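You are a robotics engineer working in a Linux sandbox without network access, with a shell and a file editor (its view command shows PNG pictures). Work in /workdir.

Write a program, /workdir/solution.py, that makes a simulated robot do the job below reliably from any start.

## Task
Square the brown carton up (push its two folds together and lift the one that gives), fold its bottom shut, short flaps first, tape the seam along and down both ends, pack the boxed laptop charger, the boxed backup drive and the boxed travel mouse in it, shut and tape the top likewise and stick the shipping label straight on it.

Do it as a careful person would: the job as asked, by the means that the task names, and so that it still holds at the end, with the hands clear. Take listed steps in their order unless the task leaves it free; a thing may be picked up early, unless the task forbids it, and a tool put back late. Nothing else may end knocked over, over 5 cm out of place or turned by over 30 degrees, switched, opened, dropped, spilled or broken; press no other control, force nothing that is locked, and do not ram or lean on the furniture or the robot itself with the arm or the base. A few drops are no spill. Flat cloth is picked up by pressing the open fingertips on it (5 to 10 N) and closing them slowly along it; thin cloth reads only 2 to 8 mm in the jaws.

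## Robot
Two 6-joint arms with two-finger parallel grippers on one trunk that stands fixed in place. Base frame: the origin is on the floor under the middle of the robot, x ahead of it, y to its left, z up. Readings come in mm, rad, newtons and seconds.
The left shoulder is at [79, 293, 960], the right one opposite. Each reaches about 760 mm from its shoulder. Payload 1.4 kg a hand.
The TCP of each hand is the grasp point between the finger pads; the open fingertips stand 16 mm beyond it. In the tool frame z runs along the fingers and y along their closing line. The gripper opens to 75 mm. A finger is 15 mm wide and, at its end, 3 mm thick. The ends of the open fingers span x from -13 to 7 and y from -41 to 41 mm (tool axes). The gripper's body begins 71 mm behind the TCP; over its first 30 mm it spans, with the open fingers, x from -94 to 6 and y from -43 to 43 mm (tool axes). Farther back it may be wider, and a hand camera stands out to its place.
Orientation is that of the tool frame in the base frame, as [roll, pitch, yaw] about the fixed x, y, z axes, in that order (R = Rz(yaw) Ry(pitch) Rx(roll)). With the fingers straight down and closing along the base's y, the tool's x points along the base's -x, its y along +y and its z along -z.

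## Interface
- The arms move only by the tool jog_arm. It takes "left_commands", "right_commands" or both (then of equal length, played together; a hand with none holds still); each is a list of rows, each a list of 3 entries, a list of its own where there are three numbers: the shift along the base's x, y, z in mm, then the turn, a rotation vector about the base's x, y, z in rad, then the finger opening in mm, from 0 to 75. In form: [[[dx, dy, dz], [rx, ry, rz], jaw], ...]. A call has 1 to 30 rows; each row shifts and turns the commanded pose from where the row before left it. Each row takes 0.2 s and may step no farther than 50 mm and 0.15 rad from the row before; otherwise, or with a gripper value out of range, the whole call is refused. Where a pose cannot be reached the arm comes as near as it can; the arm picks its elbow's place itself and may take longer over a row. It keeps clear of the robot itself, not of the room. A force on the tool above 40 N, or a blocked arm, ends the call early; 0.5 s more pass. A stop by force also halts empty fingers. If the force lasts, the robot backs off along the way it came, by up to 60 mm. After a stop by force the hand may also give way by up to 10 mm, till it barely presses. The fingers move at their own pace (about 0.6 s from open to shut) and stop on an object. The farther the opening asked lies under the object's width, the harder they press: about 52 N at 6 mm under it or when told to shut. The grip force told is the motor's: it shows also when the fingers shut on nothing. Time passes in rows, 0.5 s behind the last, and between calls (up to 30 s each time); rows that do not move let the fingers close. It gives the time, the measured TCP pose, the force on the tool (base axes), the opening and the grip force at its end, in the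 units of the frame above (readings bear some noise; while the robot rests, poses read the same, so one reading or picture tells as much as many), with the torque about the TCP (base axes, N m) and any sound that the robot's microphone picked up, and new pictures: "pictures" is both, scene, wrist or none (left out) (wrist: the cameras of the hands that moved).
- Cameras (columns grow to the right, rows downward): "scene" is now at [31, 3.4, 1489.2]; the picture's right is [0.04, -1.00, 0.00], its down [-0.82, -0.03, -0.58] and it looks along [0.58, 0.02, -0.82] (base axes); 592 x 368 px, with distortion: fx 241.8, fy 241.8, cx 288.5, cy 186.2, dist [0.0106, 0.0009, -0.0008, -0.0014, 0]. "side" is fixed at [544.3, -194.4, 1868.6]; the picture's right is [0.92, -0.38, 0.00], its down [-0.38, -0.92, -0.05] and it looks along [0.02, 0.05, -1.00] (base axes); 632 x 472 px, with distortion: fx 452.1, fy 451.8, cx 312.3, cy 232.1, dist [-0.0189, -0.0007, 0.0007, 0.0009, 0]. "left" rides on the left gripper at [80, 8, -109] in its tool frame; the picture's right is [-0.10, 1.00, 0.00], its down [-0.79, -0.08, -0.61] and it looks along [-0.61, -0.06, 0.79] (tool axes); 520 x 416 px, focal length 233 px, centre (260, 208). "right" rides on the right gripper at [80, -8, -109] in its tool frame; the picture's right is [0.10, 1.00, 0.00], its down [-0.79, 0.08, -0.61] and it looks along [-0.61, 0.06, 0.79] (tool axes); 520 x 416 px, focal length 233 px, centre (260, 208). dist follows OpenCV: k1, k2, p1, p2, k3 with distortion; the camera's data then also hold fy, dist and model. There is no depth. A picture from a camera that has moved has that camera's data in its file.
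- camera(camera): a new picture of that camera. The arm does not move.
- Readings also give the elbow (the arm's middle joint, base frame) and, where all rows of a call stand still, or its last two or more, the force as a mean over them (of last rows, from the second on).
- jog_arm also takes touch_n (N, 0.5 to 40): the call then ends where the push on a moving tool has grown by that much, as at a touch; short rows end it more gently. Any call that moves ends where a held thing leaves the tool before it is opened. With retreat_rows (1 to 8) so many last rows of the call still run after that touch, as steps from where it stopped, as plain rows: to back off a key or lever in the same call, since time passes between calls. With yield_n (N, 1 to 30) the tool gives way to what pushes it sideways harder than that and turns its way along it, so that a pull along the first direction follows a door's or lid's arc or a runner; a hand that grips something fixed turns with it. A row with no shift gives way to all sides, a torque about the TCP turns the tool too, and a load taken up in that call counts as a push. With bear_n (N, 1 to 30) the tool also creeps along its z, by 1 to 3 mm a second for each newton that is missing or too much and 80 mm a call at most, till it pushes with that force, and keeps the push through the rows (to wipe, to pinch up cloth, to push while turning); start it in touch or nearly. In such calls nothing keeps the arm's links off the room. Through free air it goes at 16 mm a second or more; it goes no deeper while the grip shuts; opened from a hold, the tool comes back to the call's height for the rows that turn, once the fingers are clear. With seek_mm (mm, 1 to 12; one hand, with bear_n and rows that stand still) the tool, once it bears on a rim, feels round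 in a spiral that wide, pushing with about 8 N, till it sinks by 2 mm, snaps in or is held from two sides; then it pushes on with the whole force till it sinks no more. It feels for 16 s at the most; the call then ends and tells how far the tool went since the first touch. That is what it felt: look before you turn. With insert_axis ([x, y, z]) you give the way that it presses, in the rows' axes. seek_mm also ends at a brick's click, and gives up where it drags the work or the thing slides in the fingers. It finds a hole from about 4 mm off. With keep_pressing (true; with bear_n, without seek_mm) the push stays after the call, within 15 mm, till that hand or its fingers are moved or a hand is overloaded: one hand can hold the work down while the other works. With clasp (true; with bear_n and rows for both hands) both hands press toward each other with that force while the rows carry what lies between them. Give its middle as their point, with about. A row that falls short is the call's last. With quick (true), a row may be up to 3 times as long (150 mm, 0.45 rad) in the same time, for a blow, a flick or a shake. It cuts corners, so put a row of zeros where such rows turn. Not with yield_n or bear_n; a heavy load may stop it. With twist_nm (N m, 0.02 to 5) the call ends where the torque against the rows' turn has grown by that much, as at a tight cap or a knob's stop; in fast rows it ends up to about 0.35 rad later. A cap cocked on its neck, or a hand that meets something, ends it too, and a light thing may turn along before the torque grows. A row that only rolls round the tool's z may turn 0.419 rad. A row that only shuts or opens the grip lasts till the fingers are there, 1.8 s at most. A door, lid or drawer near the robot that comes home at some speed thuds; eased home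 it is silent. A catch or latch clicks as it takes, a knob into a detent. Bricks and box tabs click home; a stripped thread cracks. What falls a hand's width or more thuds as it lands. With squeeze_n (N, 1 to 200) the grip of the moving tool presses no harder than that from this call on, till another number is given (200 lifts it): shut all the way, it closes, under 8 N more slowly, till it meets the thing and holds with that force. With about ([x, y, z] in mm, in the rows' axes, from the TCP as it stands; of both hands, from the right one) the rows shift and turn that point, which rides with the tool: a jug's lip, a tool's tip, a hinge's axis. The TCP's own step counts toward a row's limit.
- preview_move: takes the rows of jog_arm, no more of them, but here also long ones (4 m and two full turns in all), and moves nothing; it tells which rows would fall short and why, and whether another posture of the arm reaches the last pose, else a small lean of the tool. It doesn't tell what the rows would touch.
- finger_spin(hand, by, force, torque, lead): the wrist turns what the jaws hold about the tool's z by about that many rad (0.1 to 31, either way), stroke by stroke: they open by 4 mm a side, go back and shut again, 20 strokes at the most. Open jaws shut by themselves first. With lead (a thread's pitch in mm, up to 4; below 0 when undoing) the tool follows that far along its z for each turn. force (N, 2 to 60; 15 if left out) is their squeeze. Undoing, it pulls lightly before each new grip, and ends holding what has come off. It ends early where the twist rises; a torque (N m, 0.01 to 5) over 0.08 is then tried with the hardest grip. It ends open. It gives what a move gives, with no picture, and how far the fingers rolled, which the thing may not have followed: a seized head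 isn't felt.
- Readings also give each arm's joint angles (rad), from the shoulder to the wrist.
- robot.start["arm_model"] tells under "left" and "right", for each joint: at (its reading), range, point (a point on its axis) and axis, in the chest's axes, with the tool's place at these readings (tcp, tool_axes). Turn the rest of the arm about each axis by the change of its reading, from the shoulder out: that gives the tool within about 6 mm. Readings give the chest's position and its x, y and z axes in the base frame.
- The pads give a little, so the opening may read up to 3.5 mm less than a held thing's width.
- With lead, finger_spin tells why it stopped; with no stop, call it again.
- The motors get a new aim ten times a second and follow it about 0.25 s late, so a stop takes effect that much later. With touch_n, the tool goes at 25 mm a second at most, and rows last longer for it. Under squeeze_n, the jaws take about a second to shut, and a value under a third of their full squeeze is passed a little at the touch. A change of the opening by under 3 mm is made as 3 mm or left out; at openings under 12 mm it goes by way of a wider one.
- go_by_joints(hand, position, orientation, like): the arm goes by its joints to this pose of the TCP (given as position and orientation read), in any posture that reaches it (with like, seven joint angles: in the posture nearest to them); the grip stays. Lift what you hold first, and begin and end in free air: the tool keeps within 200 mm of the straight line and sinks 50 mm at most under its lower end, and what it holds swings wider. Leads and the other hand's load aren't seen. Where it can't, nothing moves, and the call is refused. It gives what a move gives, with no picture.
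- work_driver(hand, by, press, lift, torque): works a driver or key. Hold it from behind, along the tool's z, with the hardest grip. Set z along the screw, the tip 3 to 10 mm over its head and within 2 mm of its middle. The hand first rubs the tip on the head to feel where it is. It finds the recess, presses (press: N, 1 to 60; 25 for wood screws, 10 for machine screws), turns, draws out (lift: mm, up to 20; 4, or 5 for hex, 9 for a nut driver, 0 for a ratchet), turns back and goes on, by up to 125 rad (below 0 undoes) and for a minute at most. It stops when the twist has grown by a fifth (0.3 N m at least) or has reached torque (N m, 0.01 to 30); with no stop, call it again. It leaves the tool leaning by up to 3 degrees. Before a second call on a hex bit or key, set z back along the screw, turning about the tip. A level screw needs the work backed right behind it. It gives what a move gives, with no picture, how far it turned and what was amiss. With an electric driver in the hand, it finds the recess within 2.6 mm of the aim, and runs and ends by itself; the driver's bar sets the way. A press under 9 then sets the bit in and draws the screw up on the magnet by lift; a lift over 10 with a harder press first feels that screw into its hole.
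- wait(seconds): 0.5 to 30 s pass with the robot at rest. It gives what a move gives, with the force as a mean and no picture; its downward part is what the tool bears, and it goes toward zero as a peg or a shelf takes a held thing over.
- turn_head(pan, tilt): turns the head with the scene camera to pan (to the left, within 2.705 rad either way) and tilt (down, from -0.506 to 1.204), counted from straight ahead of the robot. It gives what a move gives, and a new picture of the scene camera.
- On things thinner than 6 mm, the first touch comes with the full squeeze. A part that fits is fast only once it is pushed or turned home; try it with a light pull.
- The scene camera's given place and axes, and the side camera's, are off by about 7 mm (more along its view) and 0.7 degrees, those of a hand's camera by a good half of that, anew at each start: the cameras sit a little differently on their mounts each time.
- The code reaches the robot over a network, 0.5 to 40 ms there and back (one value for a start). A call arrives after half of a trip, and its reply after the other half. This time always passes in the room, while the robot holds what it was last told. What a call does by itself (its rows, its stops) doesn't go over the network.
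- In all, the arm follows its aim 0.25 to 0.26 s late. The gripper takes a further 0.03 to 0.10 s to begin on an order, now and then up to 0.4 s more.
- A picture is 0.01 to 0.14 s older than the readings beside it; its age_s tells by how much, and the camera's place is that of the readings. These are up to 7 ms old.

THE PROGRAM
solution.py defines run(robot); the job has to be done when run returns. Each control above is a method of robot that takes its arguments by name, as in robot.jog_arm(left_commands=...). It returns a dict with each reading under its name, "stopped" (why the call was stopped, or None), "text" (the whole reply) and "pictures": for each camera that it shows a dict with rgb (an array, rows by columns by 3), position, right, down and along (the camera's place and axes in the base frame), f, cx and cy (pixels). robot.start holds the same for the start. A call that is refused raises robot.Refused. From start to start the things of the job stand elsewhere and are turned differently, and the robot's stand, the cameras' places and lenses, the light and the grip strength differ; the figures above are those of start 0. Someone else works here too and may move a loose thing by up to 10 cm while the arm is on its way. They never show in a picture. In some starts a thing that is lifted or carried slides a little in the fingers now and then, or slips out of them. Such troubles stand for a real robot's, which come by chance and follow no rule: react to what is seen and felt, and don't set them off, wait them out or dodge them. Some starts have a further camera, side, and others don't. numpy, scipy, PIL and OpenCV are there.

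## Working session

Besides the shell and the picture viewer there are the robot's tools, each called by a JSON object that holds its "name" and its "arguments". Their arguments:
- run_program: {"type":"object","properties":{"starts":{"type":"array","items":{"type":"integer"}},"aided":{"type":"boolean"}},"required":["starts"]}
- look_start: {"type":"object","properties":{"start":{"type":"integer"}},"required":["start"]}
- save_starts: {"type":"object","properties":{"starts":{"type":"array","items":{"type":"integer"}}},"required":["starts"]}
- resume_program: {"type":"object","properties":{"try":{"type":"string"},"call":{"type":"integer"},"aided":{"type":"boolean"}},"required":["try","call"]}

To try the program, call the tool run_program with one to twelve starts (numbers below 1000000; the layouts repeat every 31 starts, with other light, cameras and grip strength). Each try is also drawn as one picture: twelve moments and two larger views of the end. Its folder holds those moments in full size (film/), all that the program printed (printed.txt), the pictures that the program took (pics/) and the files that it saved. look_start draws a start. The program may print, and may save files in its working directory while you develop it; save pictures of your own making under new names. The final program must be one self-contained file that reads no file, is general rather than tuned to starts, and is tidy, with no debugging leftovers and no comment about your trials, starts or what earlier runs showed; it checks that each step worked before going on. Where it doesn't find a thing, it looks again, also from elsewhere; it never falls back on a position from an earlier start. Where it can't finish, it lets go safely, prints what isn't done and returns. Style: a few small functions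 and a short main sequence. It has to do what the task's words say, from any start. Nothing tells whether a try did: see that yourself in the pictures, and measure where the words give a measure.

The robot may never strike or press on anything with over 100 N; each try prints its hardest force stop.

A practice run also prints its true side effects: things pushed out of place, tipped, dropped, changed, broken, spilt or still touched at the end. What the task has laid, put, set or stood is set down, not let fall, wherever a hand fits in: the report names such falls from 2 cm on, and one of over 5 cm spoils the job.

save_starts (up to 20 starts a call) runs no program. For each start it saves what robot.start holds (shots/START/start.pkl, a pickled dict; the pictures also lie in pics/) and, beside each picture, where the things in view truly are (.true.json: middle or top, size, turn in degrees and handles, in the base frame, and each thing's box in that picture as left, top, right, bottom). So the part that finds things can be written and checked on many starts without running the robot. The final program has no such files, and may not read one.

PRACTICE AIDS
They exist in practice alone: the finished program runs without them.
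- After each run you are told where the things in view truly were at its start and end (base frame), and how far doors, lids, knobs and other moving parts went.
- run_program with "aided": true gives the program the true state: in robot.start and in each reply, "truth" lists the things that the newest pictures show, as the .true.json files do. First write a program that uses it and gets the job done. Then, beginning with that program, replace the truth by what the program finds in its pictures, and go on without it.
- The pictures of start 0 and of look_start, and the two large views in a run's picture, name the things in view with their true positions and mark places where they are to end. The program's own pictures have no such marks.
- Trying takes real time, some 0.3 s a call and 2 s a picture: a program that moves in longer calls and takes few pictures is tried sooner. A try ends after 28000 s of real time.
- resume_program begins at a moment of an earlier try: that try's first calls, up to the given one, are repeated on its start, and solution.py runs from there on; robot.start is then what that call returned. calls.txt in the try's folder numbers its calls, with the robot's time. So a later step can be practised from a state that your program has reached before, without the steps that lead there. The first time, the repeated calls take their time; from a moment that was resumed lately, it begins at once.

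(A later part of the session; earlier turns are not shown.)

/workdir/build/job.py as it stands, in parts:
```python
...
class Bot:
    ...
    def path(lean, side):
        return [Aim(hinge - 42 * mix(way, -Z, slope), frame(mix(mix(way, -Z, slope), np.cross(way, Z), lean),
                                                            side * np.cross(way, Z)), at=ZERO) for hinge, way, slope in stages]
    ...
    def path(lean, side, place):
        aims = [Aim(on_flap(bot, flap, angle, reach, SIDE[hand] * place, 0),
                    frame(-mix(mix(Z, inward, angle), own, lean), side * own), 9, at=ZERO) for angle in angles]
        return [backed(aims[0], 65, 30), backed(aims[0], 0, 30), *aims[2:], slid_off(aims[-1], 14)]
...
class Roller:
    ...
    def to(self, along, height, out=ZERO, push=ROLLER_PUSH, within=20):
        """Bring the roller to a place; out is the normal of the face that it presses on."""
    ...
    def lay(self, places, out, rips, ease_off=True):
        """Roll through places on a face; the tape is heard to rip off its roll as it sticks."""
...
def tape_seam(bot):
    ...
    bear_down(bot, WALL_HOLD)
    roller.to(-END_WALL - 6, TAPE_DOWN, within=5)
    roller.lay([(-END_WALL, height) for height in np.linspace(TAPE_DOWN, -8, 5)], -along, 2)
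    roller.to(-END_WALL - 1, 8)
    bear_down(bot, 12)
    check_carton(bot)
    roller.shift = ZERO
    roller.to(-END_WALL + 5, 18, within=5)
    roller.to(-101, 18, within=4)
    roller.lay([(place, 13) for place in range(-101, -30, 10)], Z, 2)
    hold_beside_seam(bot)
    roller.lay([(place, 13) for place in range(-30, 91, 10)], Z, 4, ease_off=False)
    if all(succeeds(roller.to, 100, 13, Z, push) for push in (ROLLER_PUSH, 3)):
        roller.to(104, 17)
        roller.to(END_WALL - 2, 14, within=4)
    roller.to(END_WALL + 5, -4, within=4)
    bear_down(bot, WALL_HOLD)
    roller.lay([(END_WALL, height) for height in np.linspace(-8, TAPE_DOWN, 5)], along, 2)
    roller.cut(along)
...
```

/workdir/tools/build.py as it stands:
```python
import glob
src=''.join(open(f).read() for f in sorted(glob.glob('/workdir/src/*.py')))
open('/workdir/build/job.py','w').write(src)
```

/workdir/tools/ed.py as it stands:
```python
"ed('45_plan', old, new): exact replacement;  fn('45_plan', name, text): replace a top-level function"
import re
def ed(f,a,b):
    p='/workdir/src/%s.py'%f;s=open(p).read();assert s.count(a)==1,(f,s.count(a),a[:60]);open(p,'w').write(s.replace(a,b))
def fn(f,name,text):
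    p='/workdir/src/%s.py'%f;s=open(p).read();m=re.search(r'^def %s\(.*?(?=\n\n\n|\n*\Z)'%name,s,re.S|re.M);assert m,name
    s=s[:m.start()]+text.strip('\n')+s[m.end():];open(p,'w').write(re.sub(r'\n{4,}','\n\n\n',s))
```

{"name": "resume_program", "arguments": {"try": "113_start14", "call": 250, "aided": true}}

```text
start 14: the program ran to its end; ended at 495 s after 36 calls; force stops 0; side effects: carton back bottom is still touched; carton front bottom is still touched; ct gun is still touched; picture: runs/114_start14/film.png
truly, at the start (base frame, mm): brown carton middle [484.0, -190.0, 742.0], turned -74.0 degrees; boxed laptop charger middle [393.0, 28.0, 757.0], turned 89.0 degrees; brown carton inside top [446.0, -200.0, 818.0], turned -74.0 degrees; boxed backup drive middle [477.0, 105.0, 752.0], turned -92.0 degrees; boxed travel mouse middle [433.0, 233.0, 758.0], turned -145.0 degrees; shipping label middle [626.0, 91.0, 815.0], turned -52.0 degrees; brown carton left bottom flap middle [399.0, -182.0, 748.0], turned to 0.0 degrees (shut 90.0, open 0.0); brown carton front bottom flap middle [404.0, -212.0, 742.0], turned to 0.0 degrees (shut 90.0, open 0.0); brown carton left wall middle [476.0, -161.0, 748.0], turned to 2.0 degrees (shut 90.0, open 0.0); brown carton back bottom flap middle [444.0, -357.0, 751.0], turned to 0.0 degrees (shut 90.0, open 0.0); brown carton left top flap middle [553.0, -139.0, 748.0], turned to 0.0 degrees (shut 90.0, open 0.0); brown carton front top flap middle [565.0, -167.0, 742.0], turned to 0.0 degrees (shut 90.0, open 0.0); brown carton back wall middle [525.0, -334.0, 751.0], turned to 178.0 degrees (shut 90.0, open 0.0); brown carton back top flap middle [606.0, -311.0, 751.0], turned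 to 0.0 degrees (shut 90.0, open 0.0); label feeder middle [647.0, 107.0, 777.0], turned -52.0 degrees
truly, at the end (base frame, mm): brown carton middle [401.0, -214.0, 861.0], turned -50.0 degrees; boxed laptop charger middle [393.0, 33.0, 757.0], turned 90.0 degrees; brown carton inside top [460.0, -165.0, 901.0], turned -50.0 degrees; boxed backup drive middle [477.0, 105.0, 752.0], turned -92.0 degrees; boxed travel mouse middle [433.0, 233.0, 758.0], turned -145.0 degrees; shipping label middle [626.0, 91.0, 815.0], turned -52.0 degrees; brown carton left bottom flap middle [417.0, -116.0, 903.0], turned to 90.0 degrees (shut 90.0, open 0.0); brown carton left wall middle [394.0, -85.0, 861.0], turned to 87.4 degrees (shut 90.0, open 0.0); brown carton back bottom flap middle [494.0, -146.0, 907.0], turned to 90.2 degrees (shut 90.0, open 0.0); brown carton front bottom flap middle [430.0, -190.0, 907.0], turned to 90.3 degrees (shut 90.0, open 0.0); red tape gun middle [589.0, -330.0, 1024.0], turned 132.0 degrees; brown carton back wall middle [523.0, -121.0, 861.0], turned to 92.6 degrees (shut 90.0, open 0.0); brown carton right bottom flap middle [507.0, -220.0, 903.0], turned to 90.0 degrees (shut 90.0, open 0.0); brown carton left top flap middle [394.0, -85.0, 781.0], turned to 0.0 degrees (shut 90.0, open 0.0); brown carton back top flap middle [521.0, -123.0, 778.0], turned to 4.6 degrees (shut 90.0, open 0.0); brown carton front top flap middle [401.0, -214.0, 778.0], turned to 0.9 degrees (shut 90.0, open 0.0)
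truly, parts that move: brown carton left bottom flap turns from 90 (shut) to 0 (open) degrees: 0 at the start, -1 to 91.7 on the way, 90 at the end; brown carton front bottom flap turns from 90 (shut) to 0 (open) degrees: 0 at the start, -7.1 to 90.3 on the way, 90.3 at the end; brown carton left wall turns from 90 (shut) to 0 (open) degrees: 2 at the start, 2 to 135 on the way, 87.4 at the end; brown carton back bottom flap turns from 90 (shut) to 0 (open) degrees: 0 at the start, -23.4 to 90.3 on the way, 90.2 at the end; brown carton left top flap turns from 90 (shut) to 0 (open) degrees: 0 at the start, 0 to 0 on the way, 0 at the end; brown carton front top flap turns from 90 (shut) to 0 (open) degrees: 0 at the start, -2.8 to 6.4 on the way, 0.9 at the end; brown carton back wall turns from 90 (shut) to 0 (open) degrees: 178 at the start, 45 to 178 on the way, 92.6 at the end; brown carton back top flap turns from 90 (shut) to 0 (open) degrees: 0 at the start, 0 to 7.5 on the way, 4.6 at the end
```

```bash
cd /workdir && tail -9 runs/114_start14/log.txt | cut -c1-140; python3 - <<'EOF'
import sys; sys.path.insert(0,'tools')
from ed import *
ed('66_tape','''    roller.to(-101, 18, within=4)
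    roller.lay([(place, 13) for place in range(-101, -30, 10)], Z, 2)
''','''    roller.to(-97, 18, within=6)
    roller.lead = roller.lead - (roller.lead @ along) * along
    roller.lay([(place, 13) for place in range(-95, -30, 10)], Z, 2)
''')
EOF
python3 tools/build.py
```

```text
   # -101 18 miss [ 2 -5 -6] [-2 -2 -5] [0 0 0] [-3  2 -3]
mv:7 493 r [ 530 -251  929] e [0 0 3] [ 0 -1  1] F [-3  1 -5] g22 
   # -101 18 miss [-3  1  2] [-3  1 -2] [0 0 0] [ 3 -2 -5]
mv:7 494 r [ 532 -258  918] e [ 4 -8 -3] [-1  0  0] F [ 1 -1 -3] g22 
   # -101 13 miss [-10  -2  -3] [-1  0  0] [0 0 0] [-1  1 -3]
mv:7 495 r [ 534 -267  899] e [  8 -22 -20] [-3  0 -1] F [ 3 -2 -2] g22 
   # -101 13 miss [-18  -6 -20] [5 1 0] [ 0  0 -2] [-3  1 -2]
FAILED Trouble('the roller has left its track') [('steps', 139), ('tape_seam', 1732), ('lay', 1677), ('to', 1671)]
   >  [ 401 -214  861] yaw -50.0 tilt 90  bbf=90.2 btf=4.6 fbf=90.3 lbf=90.0 lw=87.4 rbf=90.0 
```

{"name": "resume_program", "arguments": {"try": "113_start14", "call": 250, "aided": true}}

```text
start 14: the program ran to its end; ended at 596 s after 133 calls; force stops 0; side effects: none; picture: runs/115_start14/film.png
truly, at the start (base frame, mm): brown carton middle [484.0, -190.0, 742.0], turned -74.0 degrees; boxed laptop charger middle [393.0, 28.0, 757.0], turned 89.0 degrees; brown carton inside top [446.0, -200.0, 818.0], turned -74.0 degrees; boxed backup drive middle [477.0, 105.0, 752.0], turned -92.0 degrees; boxed travel mouse middle [433.0, 233.0, 758.0], turned -145.0 degrees; shipping label middle [626.0, 91.0, 815.0], turned -52.0 degrees; brown carton left bottom flap middle [399.0, -182.0, 748.0], turned to 0.0 degrees (shut 90.0, open 0.0); brown carton front bottom flap middle [404.0, -212.0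, 742.0], turned to 0.0 degrees (shut 90.0, open 0.0); brown carton left wall middle [476.0, -161.0, 748.0], turned to 2.0 degrees (shut 90.0, open 0.0); brown carton back bottom flap middle [444.0, -357.0, 751.0], turned to 0.0 degrees (shut 90.0, open 0.0); brown carton left top flap middle [553.0, -139.0, 748.0], turned to 0.0 degrees (shut 90.0, open 0.0); brown carton front top flap middle [565.0, -167.0, 742.0], turned to 0.0 degrees (shut 90.0, open 0.0); brown carton back wall middle [525.0, -334.0, 751.0], turned to 178.0 degrees (shut 90.0, open 0.0); brown carton back top flap middle [606.0, -311.0, 751.0], turned to 0.0 degrees (shut 90.0, open 0.0); label feeder middle [647.0, 107.0, 777.0], turned -52.0 degrees
truly, at the end (base frame, mm): brown carton middle [467.0, -210.0, 861.0], turned -25.0 degrees; boxed laptop charger middle [393.0, 33.0, 757.0], turned 90.0 degrees; brown carton inside top [500.0, -141.0, 901.0], turned -25.0 degrees; boxed backup drive middle [477.0, 105.0, 752.0], turned -92.0 degrees; boxed travel mouse middle [433.0, 233.0, 758.0], turned -145.0 degrees; shipping label middle [626.0, 91.0, 815.0], turned -52.0 degrees; brown carton left bottom flap middle [441.0, -114.0, 903.0], turned to 89.9 degrees (shut 90.0, open 0.0); brown carton left wall middle [407.0, -96.0, 861.0], turned to 87.5 degrees (shut 90.0, open 0.0); brown carton back bottom flap middle [523.0, -109.0, 907.0], turned to 90.2 degrees (shut 90.0, open 0.0); brown carton front bottom flap middle [484.0, -176.0, 907.0], turned to 90.2 degrees (shut 90.0, open 0.0); brown carton back wall middle [539.0, -74.0, 861.0], turned to 92.5 degrees (shut 90.0, open 0.0); brown carton right bottom flap middle [566.0, -171.0, 903.0], turned to 89.9 degrees (shut 90.0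, open 0.0); brown carton left top flap middle [407.0, -96.0, 782.0], turned to 0.0 degrees (shut 90.0, open 0.0); brown carton front top flap middle [468.0, -210.0, 778.0], turned to 0.6 degrees (shut 90.0, open 0.0); brown carton back top flap middle [539.0, -75.0, 778.0], turned to 1.6 degrees (shut 90.0, open 0.0); brown carton right wall middle [600.0, -188.0, 861.0], turned to 87.5 degrees (shut 90.0, open 0.0)
truly, parts that move: brown carton left bottom flap turns from 90 (shut) to 0 (open) degrees: 0 at the start, 0 to 90 on the way, 89.9 at the end; brown carton front bottom flap turns from 90 (shut) to 0 (open) degrees: 0 at the start, 0 to 90.3 on the way, 90.2 at the end; brown carton left wall turns from 90 (shut) to 0 (open) degrees: 2 at the start, 2 to 87.5 on the way, 87.5 at the end; brown carton back bottom flap turns from 90 (shut) to 0 (open) degrees: 0 at the start, 0 to 90.3 on the way, 90.2 at the end; brown carton left top flap turns from 90 (shut) to 0 (open) degrees: 0 at the start, 0 to 0 on the way, 0 at the end; brown carton front top flap turns from 90 (shut) to 0 (open) degrees: 0 at the start, 0 to 0.9 on the way, 0.6 at the end; brown carton back wall turns from 90 (shut) to 0 (open) degrees: 178 at the start, 92.5 to 178 on the way, 92.5 at the end; brown carton back top flap turns from 90 (shut) to 0 (open) degrees: 0 at the start, 0 to 5.4 on the way, 1.6 at the end
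```

```bash
cd /workdir && grep -E "^   >" runs/115_start14/log.txt | sed -E 's/ +/ /g; s/\[ /[/g' | cut -c1-100; ls runs/115_start14/pics | grep "side.png" | tr '\n' ' '; cat tools/mont.py
```

```text
 > tape_seam [-0.6 [402 -215 861] yaw -51.0 tilt 90 bbf=90.3 btf=5.3 fbf=90.3 lbf=90.0 lw=87.4 rbf=9
 > tape_seam [-0.6 [401 -214 861] yaw -50.0 tilt 90 bbf=90.3 btf=4.6 fbf=90.3 lbf=90.0 lw=87.4 rbf=9
 > bear_down [401 -214 861] yaw -50.0 tilt 90 bbf=90.3 btf=4.6 fbf=90.3 lbf=90.0 lw=87.4 rbf=90.0 
 > bear_down [401 -214 861] yaw -50.0 tilt 90 bbf=90.2 btf=4.5 fbf=90.3 lbf=90.0 lw=87.4 rbf=90.0 
 > withdraw [401 -214 861] yaw -50.0 tilt 90 bbf=90.2 btf=3.8 fbf=90.3 lbf=90.0 lw=87.4 rbf=90.0 
 > hold_beside_seam [401 -214 861] yaw -50.0 tilt 90 bbf=90.2 btf=3.4 fbf=90.3 lbf=90.0 lw=87.4 rbf=
 > hold_beside_seam [401 -214 861] yaw -50.0 tilt 90 bbf=90.2 btf=3.4 fbf=90.3 lbf=90.0 lw=87.4 rbf=
 > bear_down [401 -214 861] yaw -50.0 tilt 90 bbf=90.2 btf=3.2 fbf=90.3 lbf=90.0 lw=87.4 rbf=90.0 
 > to -30 13 [401 -214 861] yaw -50.0 tilt 90 bbf=90.2 btf=3.2 fbf=90.3 lbf=90.0 lw=87.4 rbf=90.0 
 > to -30 13 [401 -214 861] yaw -50.0 tilt 90 bbf=90.2 btf=3.2 fbf=90.3 lbf=90.0 lw=87.4 rbf=90.0 
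 > to 60 13 [401 -214 861] yaw -50.0 tilt 90 bbf=90.2 btf=3.1 fbf=90.3 lbf=90.0 lw=87.4 rbf=90.0 
 > to 70 13 [401 -214 861] yaw -50.0 tilt 90 bbf=90.2 btf=3.1 fbf=90.3 lbf=90.0 lw=87.4 rbf=90.0 
 > to 80 13 [401 -214 861] yaw -50.0 tilt 90 bbf=90.3 btf=3.1 fbf=90.3 lbf=90.0 lw=87.4 rbf=90.0 
 > to 90 13 [401 -214 861] yaw -50.0 tilt 90 bbf=90.3 btf=3.1 fbf=90.3 lbf=90.0 lw=87.4 rbf=90.0 
 > to 100 13 [401 -214 861] yaw -50.0 tilt 90 bbf=90.3 btf=3.1 fbf=90.3 lbf=90.0 lw=87.4 rbf=90.0 
 > to 100 13 [401 -214 861] yaw -50.0 tilt 90 bbf=90.3 btf=3.1 fbf=90.3 lbf=90.0 lw=87.4 rbf=90.0 
 > to 104 17 [401 -214 861] yaw -50.0 tilt 90 bbf=90.3 btf=3.1 fbf=90.3 lbf=90.0 lw=87.4 rbf=90.0 
 > to 118.5 14 [401 -214 861] yaw -50.0 tilt 90 bbf=90.3 btf=3.1 fbf=90.3 lbf=89.9 lw=87.4 rbf=90.0 
 > to 118.5 14 [401 -214 861] yaw -50.0 tilt 90 bbf=90.3 btf=3.1 fbf=90.3 lbf=89.9 lw=87.4 rbf=89.9 
 > to 118.5 14 [401 -214 861] yaw -50.0 tilt 90 bbf=90.3 btf=3.1 fbf=90.3 lbf=89.9 lw=87.4 rbf=89.9 
 > to 125.5 -4 [401 -214 861] yaw -50.0 tilt 90 bbf=90.3 btf=3.1 fbf=90.2 lbf=89.9 lw=87.4 rbf=89.9 
 > bear_down [401 -214 862] yaw -50.0 tilt 90 bbf=90.2 btf=3.0 fbf=90.2 lbf=89.9 lw=87.4 rbf=89.9 
 > to 120.5 -8.0 [401 -214 862] yaw -50.0 tilt 90 bbf=90.2 btf=3.0 fbf=90.2 lbf=89.9 lw=87.4 rbf=89.
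 > to 120.5 -8.0 [401 -214 861] yaw -50.0 tilt 90 bbf=90.2 btf=3.0 fbf=90.2 lbf=89.9 lw=87.4 rbf=89.
 > to 120.5 -17.75 [401 -214 861] yaw -50.0 tilt 90 bbf=90.2 btf=3.0 fbf=90.2 lbf=89.9 lw=87.4 rbf=8
 > to 120.5 -27.5 [401 -214 861] yaw -50.0 tilt 90 bbf=90.2 btf=3.0 fbf=90.2 lbf=89.9 lw=87.5 rbf=89
 > to 120.5 -37.25 [401 -214 861] yaw -50.0 tilt 90 bbf=90.2 btf=3.0 fbf=90.2 lbf=89.9 lw=87.5 rbf=8
 > to 120.5 -47.0 [401 -214 861] yaw -50.0 tilt 90 bbf=90.2 btf=3.0 fbf=90.2 lbf=89.9 lw=87.5 rbf=89
 > to 120.5 -47.0 [401 -215 861] yaw -50.0 tilt 90 bbf=90.2 btf=3.0 fbf=90.2 lbf=89.9 lw=87.5 rbf=89
 > cut [401 -215 861] yaw -50.0 tilt 90 bbf=90.2 btf=3.0 fbf=90.2 lbf=89.9 lw=87.5 rbf=89.9 
 > cut [401 -215 861] yaw -50.0 tilt 90 bbf=90.2 btf=3.0 fbf=90.2 lbf=89.9 lw=87.5 rbf=89.9 
 > cut [401 -215 861] yaw -50.0 tilt 90 bbf=90.2 btf=3.0 fbf=90.2 lbf=89.9 lw=87.5 rbf=89.9 
 > cut [401 -215 862] yaw -50.0 tilt 90 bbf=90.2 btf=2.9 fbf=90.2 lbf=89.9 lw=87.5 rbf=89.9 
 > withdraw [467 -210 861] yaw -25.0 tilt 90 bbf=90.2 btf=1.6 fbf=90.2 lbf=89.9 lw=87.5 rbf=89.9 
 > tape_seam [-0.6 [467 -210 861] yaw -25.0 tilt 90 bbf=90.2 fbf=90.2 lbf=89.9 lw=87.5 rbf=89.9 
 > done 5 [467 -210 861] yaw -25.0 tilt 90 bbf=90.2 btf=1.6 fbf=90.2 lbf=89.9 lw=87.5 rbf=89.9 
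 > [467 -210 861] yaw -25.0 tilt 90 bbf=90.2 btf=1.6 fbf=90.2 lbf=89.9 lw=87.5 rbf=89.9 
298_side.png 302_side.png 304_side.png 318_side.png 335_side.png 337_side.png 339_side.png 341_side.png 343_side.png 345_side.png 356_side.png 358_side.png 360_side.png 362_side.png 364_side.png 366_side.png 368_side.png 370_side.png 372_side.png 374_side.png 376_side.png 378_side.png 380_side.png 382_side.png 384_side.png 386_side.png 389_side.png 391_side.png 393_side.png 395_side.png 397_side.png 399_side.png 401_side.png 403_side.png 406_side.png 424_side.png 426_side.png import sys,cv2,numpy as np
def mont(ims,cols,out,scale=1,labels=None):
    ims=[cv2.resize(i,None,fx=scale,fy=scale,interpolation=cv2.INTER_CUBIC if scale>1 else cv2.INTER_AREA) for i in ims]
    h=max(i.shape[0] for i in ims);w=max(i.shape[1] for i in ims)
    rows=(len(ims)+cols-1)//cols
    M=np.zeros((rows*h,cols*w,3),np.uint8)
    for k,i in enumerate(ims):
        M[k//cols*h:k//cols*h+i.shape[0],k%cols*w:k%cols*w+i.shape[1]]=i
        if labels: cv2.putText(M,str(labels[k]),(k%cols*w+3,k//cols*h+14),0,0.5,(0,255,255),1,cv2.LINE_AA)
    cv2.imwrite(out,M)
if __name__=='__main__':
    out=sys.argv[1];cols=int(sys.argv[2]);sc=float(sys.argv[3])
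    fs=sys.argv[4:]
    mont([cv2.imread(f) for f in fs],cols,out,sc,[f.replace('/pics','').replace('.png','')[-22:] for f in fs])
```

```bash
cd /workdir && sed -n '/MARK 2/,/MARK 3/p' runs/113_start5/log.txt | sed -E 's/ +/ /g; s/\[ /[/g' | cut -c1-130 | head -36; echo; sed -n '/done 5/,$p' runs/113_start3/log.txt | sed -E 's/ +/ /g; s/\[ /[/g' | cut -c1-130; grep -A14 "MARK 5" runs/113_start28/log.txt | head -0; sed -n '/MARK 5/,/MARK lying/p' runs/113_start28/log.txt | grep "clasp\|>" | sed -E 's/ +/ /g; s/\[ /[/g' | cut -c1-100
```

```text
MARK 2 stand it bottom up call 147 t 329.1
go:896 332 r [440 -299 1328] e [1 0 -10] [-1 1 0] F [0 0 -1] g75 
 # ease left 14 (-46, 50, 1)
go:896 334 l [329 -143 1023] e [-2 1 1] [1 0 -1] F [0 2 0] g30 
 # fit glance carton 0.32 [479.6 -185.9 133.8 -4.1 -3.2 0.1 0.2 -4.6] ERR along -0.4 across -3.1 yaw -0.4
pinch_fla:1450 337 l [361 -171 974] e [0 3 2] [0 0 1] F [-2 2 -1] g30 
pinch_fla:1451 339 l [363 -172 975] e [2 2 3] [0 0 1] F [-2 2 0] g3 
pinch_fla:1453 340 l [362 -171 974] e [1 3 2] [0 0 1] F [-2 2 3] g2 
draw_to:1537 342 l [354 -164 975] e [6 -6 3] [-1 -1 1] F [2 -3 2] g2 
draw_to:1538 344 l [343 -168 975] e [2 -4 4] [-1 -1 0] F [0 0 2] g3 
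 # fit glance carton 0.26 [470.1 -183.9 131.2 -3.6 -7. -1.2 -7.4 -5.1] ERR along -2.4 across -3.3 yaw -0.4
 # ease right -2 (41, 65, -30)
go:896 349 r [516 -322 976] e [1 0 1] [0 -1 -1] F [-2 0 0] g0 
shut_shor:1554 353 r [490 -266 914] e [24 -10 9] [-2 -6 0] F [2 -4 8] g0 
 > right [409 -221 861] yaw -48.0 tilt 90 bbf=-4.0 fbf=-8.1 lw=100.2 rbf=46.8 
shut_shor:1556 355 r [501 -292 969] e [1 1 -6] [0 0 0] F [-1 0 0] g0 
withdraw:1467 356 l [339 -164 969] e [-2 0 -2] [0 0 0] F [0 -1 0] g30 
withdraw:1468 358 l [325 -155 1003] e [2 -5 0] [0 0 -1] F [1 -2 0] g30 
go:896 362 l [439 298 1335] e [-1 -1 -3] [0 1 0] F [0 0 -1] g30 
 > free [407 -223 861] yaw -47.0 tilt 90 bbf=-4.1 lw=90.8 rbf=21.1 
 # ease right 14 (-44, 65, 5)
go:895 366 r [520 -246 1148] e [1 4 0] [0 0 2] F [-2 0 -2] g0 !!2
go:896 369 r [444 -277 1021] e [0 -1 -3] [-1 0 0] F [1 0 1] g30 
 # fit glance carton 0.62 [461.3 -173.3 132.2 1.8 -2.5 22.5 -0.9 -3.8] ERR along -1.3 across -3.5 yaw -0.2
pinch_fla:1450 372 r [461 -292 969] e [-1 -1 4] [-1 0 0] F [-2 0 6] g30 
pinch_fla:1451 374 r [464 -291 967] e [2 -1 2] [-1 -1 0] F [0 0 6] g3 
pinch_fla:1453 374 r [464 -291 967] e [3 -1 2] [-1 -1 0] F [-1 1 8] g3 
shut_shor:1561 376 r [455 -297 966] e [-2 -3 2] [-2 0 0] F [-1 1 16] g3 
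 # ease left 20 (-49, 50, -90)
go:896 380 l [332 -102 977] e [-3 0 3] [0 0 -1] F [-1 1 1] g0 
 # fit glance carton 0.21 [470.8 -180.8 129.2 0.8 -2.4 4.8 -7.8 -7.3] ERR along 11.9 across 2.4 yaw -4.3
press_fla:1513 383 l [366 -124 966] e [2 -2 2] [0 0 1] F [-2 2 0] g0 
follow:690 384 l [389 -147 966] e [7 -4 5] [-1 -1 1] F [-1 2 0] g0 
follow:690 386 l [393 -155 944] e [1 1 -3] [1 0 1] F [-2 2 -1] g0 
follow:690 387 l [395 -151 911] e [-8 12 -13] [4 2 0] F [-4 5 1] g0 
follow:690 388 l [397 -141 885] e [-12 20 -20] [6 3 0] F [-3 4 2] g0 

 > done 5 [435 -224 861] yaw -38.0 tilt 90 bbf=90.2 fbf=90.2 lbf=89.9 lw=91.2 rbf=89.9 
MARK 5 tape the bottom call 364 t 659.1
 # ease left 12 (-40, 20, 0)
 # ease right 7 (80, 30, -180)
go:895 664 l [343 -119 905] e [0 0 -6] [2 1 -1] F [2 -2 0] g75 
go:896 666 l [345 -122 840] e [-1 -1 0] [1 0 -1] F [0 0 0] g0 
go:895 671 r [568 -295 908] e [-1 -1 -1] [-1 -1 0] F [-3 0 0] g75 !!2
go:896 672 r [555 -285 842] e [-4 0 2] [-1 0 0] F [0 0 0] g0 
 # clasp 0 [17 0 4] [-12 -3 -4] [0 0 -2] [0 2 2]
 # clasp 0 [7 0 1] [-3 -1 -1] [0 0 -3] [0 2 3]
 # clasp 0 [-1 1 1] [3 1 -1] [0 -1 -3] [0 2 3]
 # clasp 0 [-4 -2 2] [6 1 1] [0 0 -5] [0 1 3]
 # clasp 0 [-5 -1 2] [5 1 2] [0 1 -6] [0 0 2]
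 # clasp 1 [-5 -1 -4] [5 0 -1] [0 2 -4] [0 1 2]
 # clasp 2 [-6 1 -1] [3 -2 -2] [0 1 -3] [0 2 3]
 # clasp 3 [-5 2 -4] [6 -1 1] [0 0 -1] [0 2 2]
 # clasp 4 [-6 0 3] [4 1 -3] [0 0 -3] [0 2 4]
 > [441 -206 897] yaw -39.0 tilt 104 bbf=90.2 fbf=90.2 lbf=89.9 lw=91.2 rbf=89.9 
 # clasp 5 [-5 0 5] [5 -1 0] [0 0 -6] [0 2 4]
 # clasp 6 [-5 0 0] [5 1 0] [0 -1 -5] [0 2 5]
 > [445 -194 923] yaw -39.0 tilt 116 bbf=90.2 fbf=90.2 lbf=89.9 lw=91.2 rbf=89.9 
 # clasp 7 [-7 1 0] [4 1 2] [0 -1 -5] [0 1 3]
 # clasp 8 [-16 -2 21] [24 -1 2] [0 1 -18] [0 2 2]
 > [448 -159 895] yaw -34.0 tilt 180 bbf=90.2 fbf=90.2 lbf=89.8 lw=91.2 rbf=89.8 
FAILED Trouble('the carton has slipped from the fingertips') [('steps', 139), ('turn_over', 1809), ('roll_over', 1793)]
 > [448 -159 895] yaw -34.0 tilt 180 bbf=90.2 fbf=90.2 lbf=89.8 lw=91.2 rbf=89.8 
 # clasp 0 [18 -2 2] [-14 -4 -10] [0 1 -1] [0 2 6]
 # clasp 0 [8 0 4] [-5 -2 -5] [0 1 -4] [0 3 9]
 # clasp 0 [0 1 2] [2 -1 -2] [0 1 -5] [0 4 10]
 # clasp 0 [-2 0 0] [4 1 -1] [0 1 -5] [0 3 11]
 # clasp 0 [-2 1 0] [5 0 1] [0 0 -4] [0 3 11]
 # clasp 1 [-3 -2 -1] [4 -1 1] [0 2 -4] [0 4 10]
 # clasp 2 [-3 -3 0] [3 -1 -1] [0 3 -4] [0 4 11]
 # clasp 3 [-3 3 -1] [3 -1 -1] [0 1 -3] [0 4 11]
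 # clasp 4 [-3 -1 0] [3 1 1] [0 2 -3] [0 4 11]
 > [432 -212 901] yaw -39.0 tilt 105 bbf=90.1 fbf=90.2 lbf=89.8 lw=87.7 rbf=89.8 
 # clasp 5 [-5 0 4] [1 0 -1] [0 2 -5] [0 4 11]
 # clasp 6 [-5 -1 1] [3 1 0] [0 2 -6] [0 3 11]
 > [448 -193 935] yaw -40.0 tilt 134 bbf=90.1 fbf=90.1 lbf=89.8 lw=87.7 rbf=89.8 
 # clasp 7 [-3 -2 -2] [3 -1 -1] [0 4 -4] [0 4 12]
 # clasp 8 [-3 1 -3] [3 -1 0] [0 3 -2] [0 4 12]
 > [473 -158 930] yaw -42.0 tilt 170 bbf=90.1 fbf=90.1 lbf=89.8 lw=87.7 rbf=89.8 
 # clasp 9 [-1 0 -4] [5 -1 8] [0 3 0] [0 5 7]
 # clasp 10 [0 0 1] [7 0 4] [0 4 -1] [0 5 5]
 > [474 -150 909] yaw -42.0 tilt 171 bbf=90.1 fbf=90.1 lbf=89.8 lw=87.7 rbf=89.8 
 # clasp 11 [-1 3 1] [5 0 1] [0 2 -1] [0 5 4]
 > [476 -149 898] yaw -42.0 tilt 179 bbf=90.1 fbf=90.1 lbf=89.8 lw=87.7 rbf=89.8 
```

```bash
cd /workdir && for d in runs/113_*; do echo $(basename $d) $(sed -n '/done 2/,/MARK 3/p' $d/log.txt | grep -E "^   > (done 2|right|free|left|covered)|RETRY" | sed -E 's/.*> ([a-z 0-9]+) \[.*tilt [0-9]+/\1/; s/ (bbf|fbf|btf|ftf)=[-0-9.]+//g; s/\.[0-9]//g; s/$/;/'); echo "      top: " $(sed -n '/done 7/,/MARK 8/p' $d/log.txt | grep -E "^   > (done 7|right|free|left|covered)|RETRY" | sed -E 's/.*> ([a-z 0-9]+) \[.*tilt [0-9]+/\1/; s/ (bbf|fbf|btf|ftf|lbf|rbf)=[-0-9.]+//g; s/\.[0-9]//g; s/$/;/'); done | grep -v "top: $"
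```

```text
113_start0 done 2 lw=83 ; right lw=87 rbf=85 ; free lw=86 rbf=42 ; left lbf=77 lw=86 rbf=42 ; right lbf=92 lw=87 rbf=92 ; covered lbf=92 lw=87 rbf=92 ;
113_start12 done 2 lw=71 ; right lw=87 rbf=82 ; free lw=83 rbf=40 ; left lbf=68 lw=85 rbf=40 ; right lbf=77 lw=87 rbf=88 ; covered lbf=77 lw=87 rbf=89 ;
113_start13 done 2 lw=71 ; right lw=87 rbf=84 ; free lw=83 rbf=41 ; left lbf=79 lw=86 rbf=41 ; right lbf=92 lw=87 rbf=93 ; covered lbf=93 lw=87 rbf=93 ;
      top:  done 7 lw=87 ; right lw=87 rtf=85 ; free rtf=41 ; left ltf=80 lw=87 rtf=41 ; right ltf=88 lw=87 rtf=89 ; covered ltf=89 lw=87 rtf=90 ;
113_start14 done 2 lw=83 ; right lw=87 rbf=86 ; free lw=85 rbf=42 ; left lbf=80 lw=88 rbf=42 ; right lbf=91 lw=88 rbf=91 ; covered lbf=91 lw=87 rbf=91 ;
113_start17 done 2 lw=81 ; right lbf=9 lw=85 rbf=74 ; free lbf=9 lw=84 rbf=35 ; left lbf=77 lw=87 rbf=35 ; right lbf=86 lw=87 rbf=90 ; covered lbf=86 lw=87 rbf=91 ;
113_start25 done 2 lw=85 ; right lw=87 rbf=86 ; free lw=84 rbf=43 ; left lbf=82 lw=88 rbf=42 ; right lbf=93 lw=87 rbf=93 ; covered lbf=93 lw=87 rbf=93 ;
113_start28 done 2 lw=74 ; right lw=87 rbf=86 ; free lw=85 rbf=42 ; left lbf=87 lw=90 rbf=42 ; right lbf=94 lw=89 rbf=96 ; covered lbf=90 lw=88 rbf=96 ;
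      top:  done 7 lw=87 ; right lw=87 rtf=88 ; free lw=87 rtf=44 ; left ltf=77 lw=87 rtf=44 ; right ltf=92 lw=87 rtf=93 ; covered ltf=93 lw=87 rtf=93 ;
113_start3 done 2 lw=75 ; right lw=87 rbf=83 ; free lw=83 rbf=40 ; left lbf=82 lw=93 rbf=40 ; right lbf=91 lw=91 rbf=85 ; covered lbf=85 lw=91 rbf=85 ;
113_start5 done 2 lw=85 ; right lw=100 rbf=46 ; free lw=90 rbf=21 ; left lw=76 rbf=26 ; # RETRY press 0 [ -8 13 -19]; left lw=62 rbf=19 ; right lw=70 rbf=20 ; covered lw=70 rbf=20 ;
113_start8 done 2 lw=80 ; right lbf=9 lw=87 rbf=84 ; free lbf=10 lw=84 rbf=41 ; left lbf=83 lw=87 rbf=41 ; right lbf=94 lw=87 rbf=95 ; covered lbf=94 lw=87 rbf=95 ;
      top:  done 7 lw=87 ; right lw=87 rtf=84 ; free lw=87 rtf=41 ; left ltf=81 lw=87 rtf=41 ; right ltf=89 lw=87 rtf=89 ; covered ltf=89 lw=87 rtf=89 ;
```

```bash
cd /workdir && wc -l src/*.py && cat src/40_arms.py
```

```text
  151 src/10_base.py
  337 src/20_sight.py
   84 src/30_things.py
  183 src/40_arms.py
  153 src/45_plan.py
  162 src/50_survey.py
   67 src/60_gun.py
   79 src/61_slide.py
  163 src/62_square.py
  233 src/64_flaps.py
  138 src/66_tape.py
   65 src/68_turn.py
  109 src/70_pack.py
   97 src/72_label.py
   29 src/90_main.py
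 2050 total


# ---------------------------------------------------------------- moving the arms

Aim = namedtuple('Aim', 'point tool jaw force at', defaults=(None, ZERO, TIP))
Aim.__doc__ = 'The tool point at goes to point and exerts force there; jaw None leaves the grip.'
Load = namedtuple('Load', 'weight middle bulk', defaults=(0.0, ZERO, ZERO[None]))
Load.__doc__ = 'What a hand holds: its weight, its middle and points that outline it, in the tool frame.'
GIVE, GENTLY = np.r_[[0.28] * 3, [0.03] * 3], {'touch_n': 14}
REST = np.array([0.0, -0.3, 1.35, 0.55, 1.57, 0.0])


def tcp_of(aim):
    return aim.point - aim.tool @ aim.at


def aim_of(hand, joints):
    points, tool, _ = forward(hand, joints)
    return Aim(points[-1] + tool @ TIP, tool)


def backed(aim, distance, jaw=None):
    return aim._replace(point=aim.point - distance * aim.tool[:, 2], jaw=jaw)


def between(a, b, share):
    start = tcp_of(a) + a.tool @ b.at
    return Aim(start + share * (b.point - start), rot(share * rotvec(b.tool @ a.tool.T)) @ a.tool,
               b.jaw, a.force + share * (b.force - a.force), b.at)


class Bot:
    """The robot, with its arms' errors taken out as far as the pictures have shown them."""

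    def __init__(self, robot):
        self.robot, self.reply, self.belief = robot, robot.start, Belief()
        self.belief.set('scene', 0, HEAD_SIGMA)
        self.mounts, self.sent, self.aims, self.bench_colours = {}, {}, {}, {}
        self.jaws, self.heard, self.homes, self.edge = dict.fromkeys(HANDS, 75.0), [], {}, None
        self.loads = dict.fromkeys(HANDS, Load())
        for hand in HANDS:
            self.belief.set(hand, 0, ARM_SIGMA)
            self.take_up(hand)
            self.aims[hand] = self.where(hand)
            (tcp, tool), (eye, axes) = self.sent[hand], camera_pose(robot.start['pictures'][hand])
            self.mounts[hand] = tool.T @ (eye - tcp), tool.T @ axes

    def take_up(self, hand):
        """Note that the hand's commanded pose is now the measured one."""
        self.sent[hand] = (np.array(self.reply[hand + '_position'], float),
                           Rotation.from_euler('xyz', self.reply[hand + '_orientation']).as_matrix())

    def anchor(self, hand):
        """Command the hand's present goal anew as an absolute pose; it has to be in free air."""
        tcp, tool = self.sent[hand]
        with suppress(self.robot.Refused):
            self.reply = self.robot.go_by_joints(
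                hand=hand, position=tcp.tolist(), orientation=Rotation.from_matrix(tool).as_euler('xyz').tolist(),
                like=list(self.reply[hand + '_joint angles']))

    def readings(self, hand):
        return np.delete(self.reply[hand + '_joint angles'], 2)

    def joints(self, hand):
        """The joint readings, less what the links give under load."""
        return self.readings(hand) - GIVE * (inverse(hand, *self.sent[hand])[0] - self.readings(hand))

    def where(self, hand, at=TIP):
        points, tool, _ = true_arm(hand, self.joints(hand), self.belief[hand])
        return Aim(points[-1] + tool @ at, tool, at=at)

    def gap(self, hand):
        return self.reply[hand + '_finger_gap']

    def force(self, hand):
        return np.array(self.reply.get(hand + '_mean force', self.reply[hand + '_contact_force']))

    def shifted(self, hand, shift=ZERO, **changes):
        return self.aims[hand]._replace(point=self.aims[hand].point + shift, **{'jaw': None, **changes})

    def command(self, hand, aim):
        """The joint command that brings the true tool to the aim, bearing its force and load."""
        errors = self.belief[hand]
        joints = inverse(hand, tcp_of(aim) - errors[6:9], aim.tool)[0]
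        points, _, axes = forward(hand, joints)
        weight, middle, _ = self.loads[hand]
        moments = (np.cross(aim.point - points[:6], aim.force)
                   + np.cross(tcp_of(aim) + aim.tool @ middle - points[:6], weight * Z))
        bearing = (1 + GIVE) * (axes * moments).sum(1) / STIFFNESS
        return joints - errors[:6] - droop(hand, joints) + bearing

    def move(self, speed=25, swing=0.11, hold=1, options={}, **paths):
        """Move the named hands in step, on straight lines through an aim or a list of aims."""
        paths = {hand: path if isinstance(path, list) else [path] for hand, path in paths.items()}
        stages = []
        for goals in zip(*paths.values()):
            legs = [(hand, self.aims[hand], goal) for hand, goal in zip(paths, goals)]
            count = int(max(max(np.linalg.norm(b.point - between(a, b, 0).point) / speed,
                                np.linalg.norm(rotvec(b.tool @ a.tool.T)) / swing,
                                np.linalg.norm(b.force - a.force) / 4) for _, a, b in legs) + 0.999) or 1
            stages += [{hand: (self.command(hand, between(a, b, (k + 1) / count)), b.jaw) for hand, a, b in legs}
                       for k in range(count)]
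            self.aims.update(zip(paths, goals))
        self.play(stages, hold, **options)

    def arrive(self, hand, aim, speed=10):
        """Move to an aim, and lead the command on by what the joints' friction has left; gives that lead."""
        self.move(speed, options=GENTLY, **{hand: aim})
        lead = np.clip(0.8 * (aim.point - self.where(hand, aim.at).point), -8, 8)
        if np.linalg.norm(lead) > 2:
            self.move(options=GENTLY, **{hand: self.shifted(hand, lead)})
        return lead

    def follow(self, hand, aims):
        """Push through some aims, leading the command on where the hand lags sideways; gives its last miss."""
        lead = ZERO
        for aim in aims:
            self.move(10, **{hand: aim._replace(point=aim.point + lead)})
            miss = self.where(hand, aim.at).point - aim.point
            lead = np.clip(lead - 0.6 * miss * [1, 1, 0], -12, 12)
        return miss

    def travel(self, hold=1, **goals):
        """Move the named hands through free air by their joints, to aims or joint angles."""
        legs = {}
        for hand, goal in goals.items():
            goal = goal if isinstance(goal, Aim) else aim_of(hand, goal)
            legs[hand] = inverse(hand, *self.sent[hand])[0], self.command(hand, goal), goal.jaw
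            self.aims[hand] = goal
        count = int(max(abs(b - a) @ [9, 6, 6, 5, 5, 4] for a, b, _ in legs.values()) * 0.8) + 2
        shares = (1 - np.cos(np.pi * np.arange(1, count + 1) / count)) / 4 + np.arange(1, count + 1) / count / 2
        self.play([{hand: (a + share * (b - a), jaw) for hand, (a, b, jaw) in legs.items()} for share in shares], hold)

    def grip(self, hand, jaw, squeeze=200):
        self.move(hold=3 if squeeze == 200 else 7, options={'squeeze_n': squeeze}, **{hand: self.shifted(hand, jaw=jaw)})
        return self.gap(hand)

    def rows_to(self, stage):
        """The rows that lead each hand on to a joint command and an opening."""
        changes = {}
        for hand, (joints, jaw) in stage.items():
            points, tool, _ = forward(hand, np.clip(joints, JOINT_MIN + [0, 0, 0.15, 0, 0, 0] + 0.005, JOINT_MAX - 0.005))
            changes[hand] = points[-1] - self.sent[hand][0], rotvec(tool @ self.sent[hand][1].T)
            self.sent[hand] = points[-1], tool
            self.jaws[hand] = self.jaws[hand] if jaw is None else float(jaw)
        parts = int(max(max(np.linalg.norm(shift) / 49, np.linalg.norm(spin) / 0.147)
                        for shift, spin in changes.values())) + 1
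        return [{hand: [(shift / parts).tolist(), (spin / parts).tolist(), self.jaws[hand]]
                 for hand, (shift, spin) in changes.items()}] * parts

    def play(self, stages, hold, **options):
        """Send stages of joint commands; a call that is cut short is a trouble, unless open jaws only lost touch."""
        rows = [(k, row) for k, stage in enumerate(stages + stages[-1:] * hold) for row in self.rows_to(stage)]
        for first in range(0, len(rows), 30):
            commands = {hand + '_commands': [row[hand] for _, row in rows[first:first + 30]] for hand in stages[0]}
            self.reply = self.robot.jog_arm(pictures='none', **options, **commands)
            self.heard += re.findall(r'\w+', ' '.join(re.findall(r'heard: (.*)', self.reply['text'])))
            stop = self.reply['stopped'] or 'a pose is out of reach' * ('out of reach' in self.reply['text'])
            if stop:
                halted = HANDS if self.reply['stopped'] else stages[0]
                for hand in halted:
                    self.take_up(hand)
                lost = re.search(r'row (\d+) \((\w+) hand\): the held thing left', stop)
                if lost and self.jaws[lost[2]] > 0:
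                    self.note('harmless', stop)
                    kept = {hand: (self.command(hand, self.aims[hand]), None) for hand in halted}
                    done = min(rows[first + int(lost[1]) - 1][0], len(stages) - 1)
                    return self.play([kept | stage for stage in stages[done:]], hold, **options)
                self.aims |= {hand: self.where(hand) for hand in halted}
                raise Trouble(stop)

    def snap(self, camera):
        picture = self.robot.camera(camera=camera)['pictures'][camera]
        if camera == 'scene':
            view = View(camera, picture)
        else:
            view = View(camera, picture, self.joints(camera), self.mounts[camera])
        view.place(self.belief)
        for hand in set(HANDS) - {camera}:
            view.hide(balls(hand, self.where(hand), self.gap(hand))[0], RADII)
        if camera in self.bench_colours:
            view.classify(self.bench_colours[camera])
        return view
```

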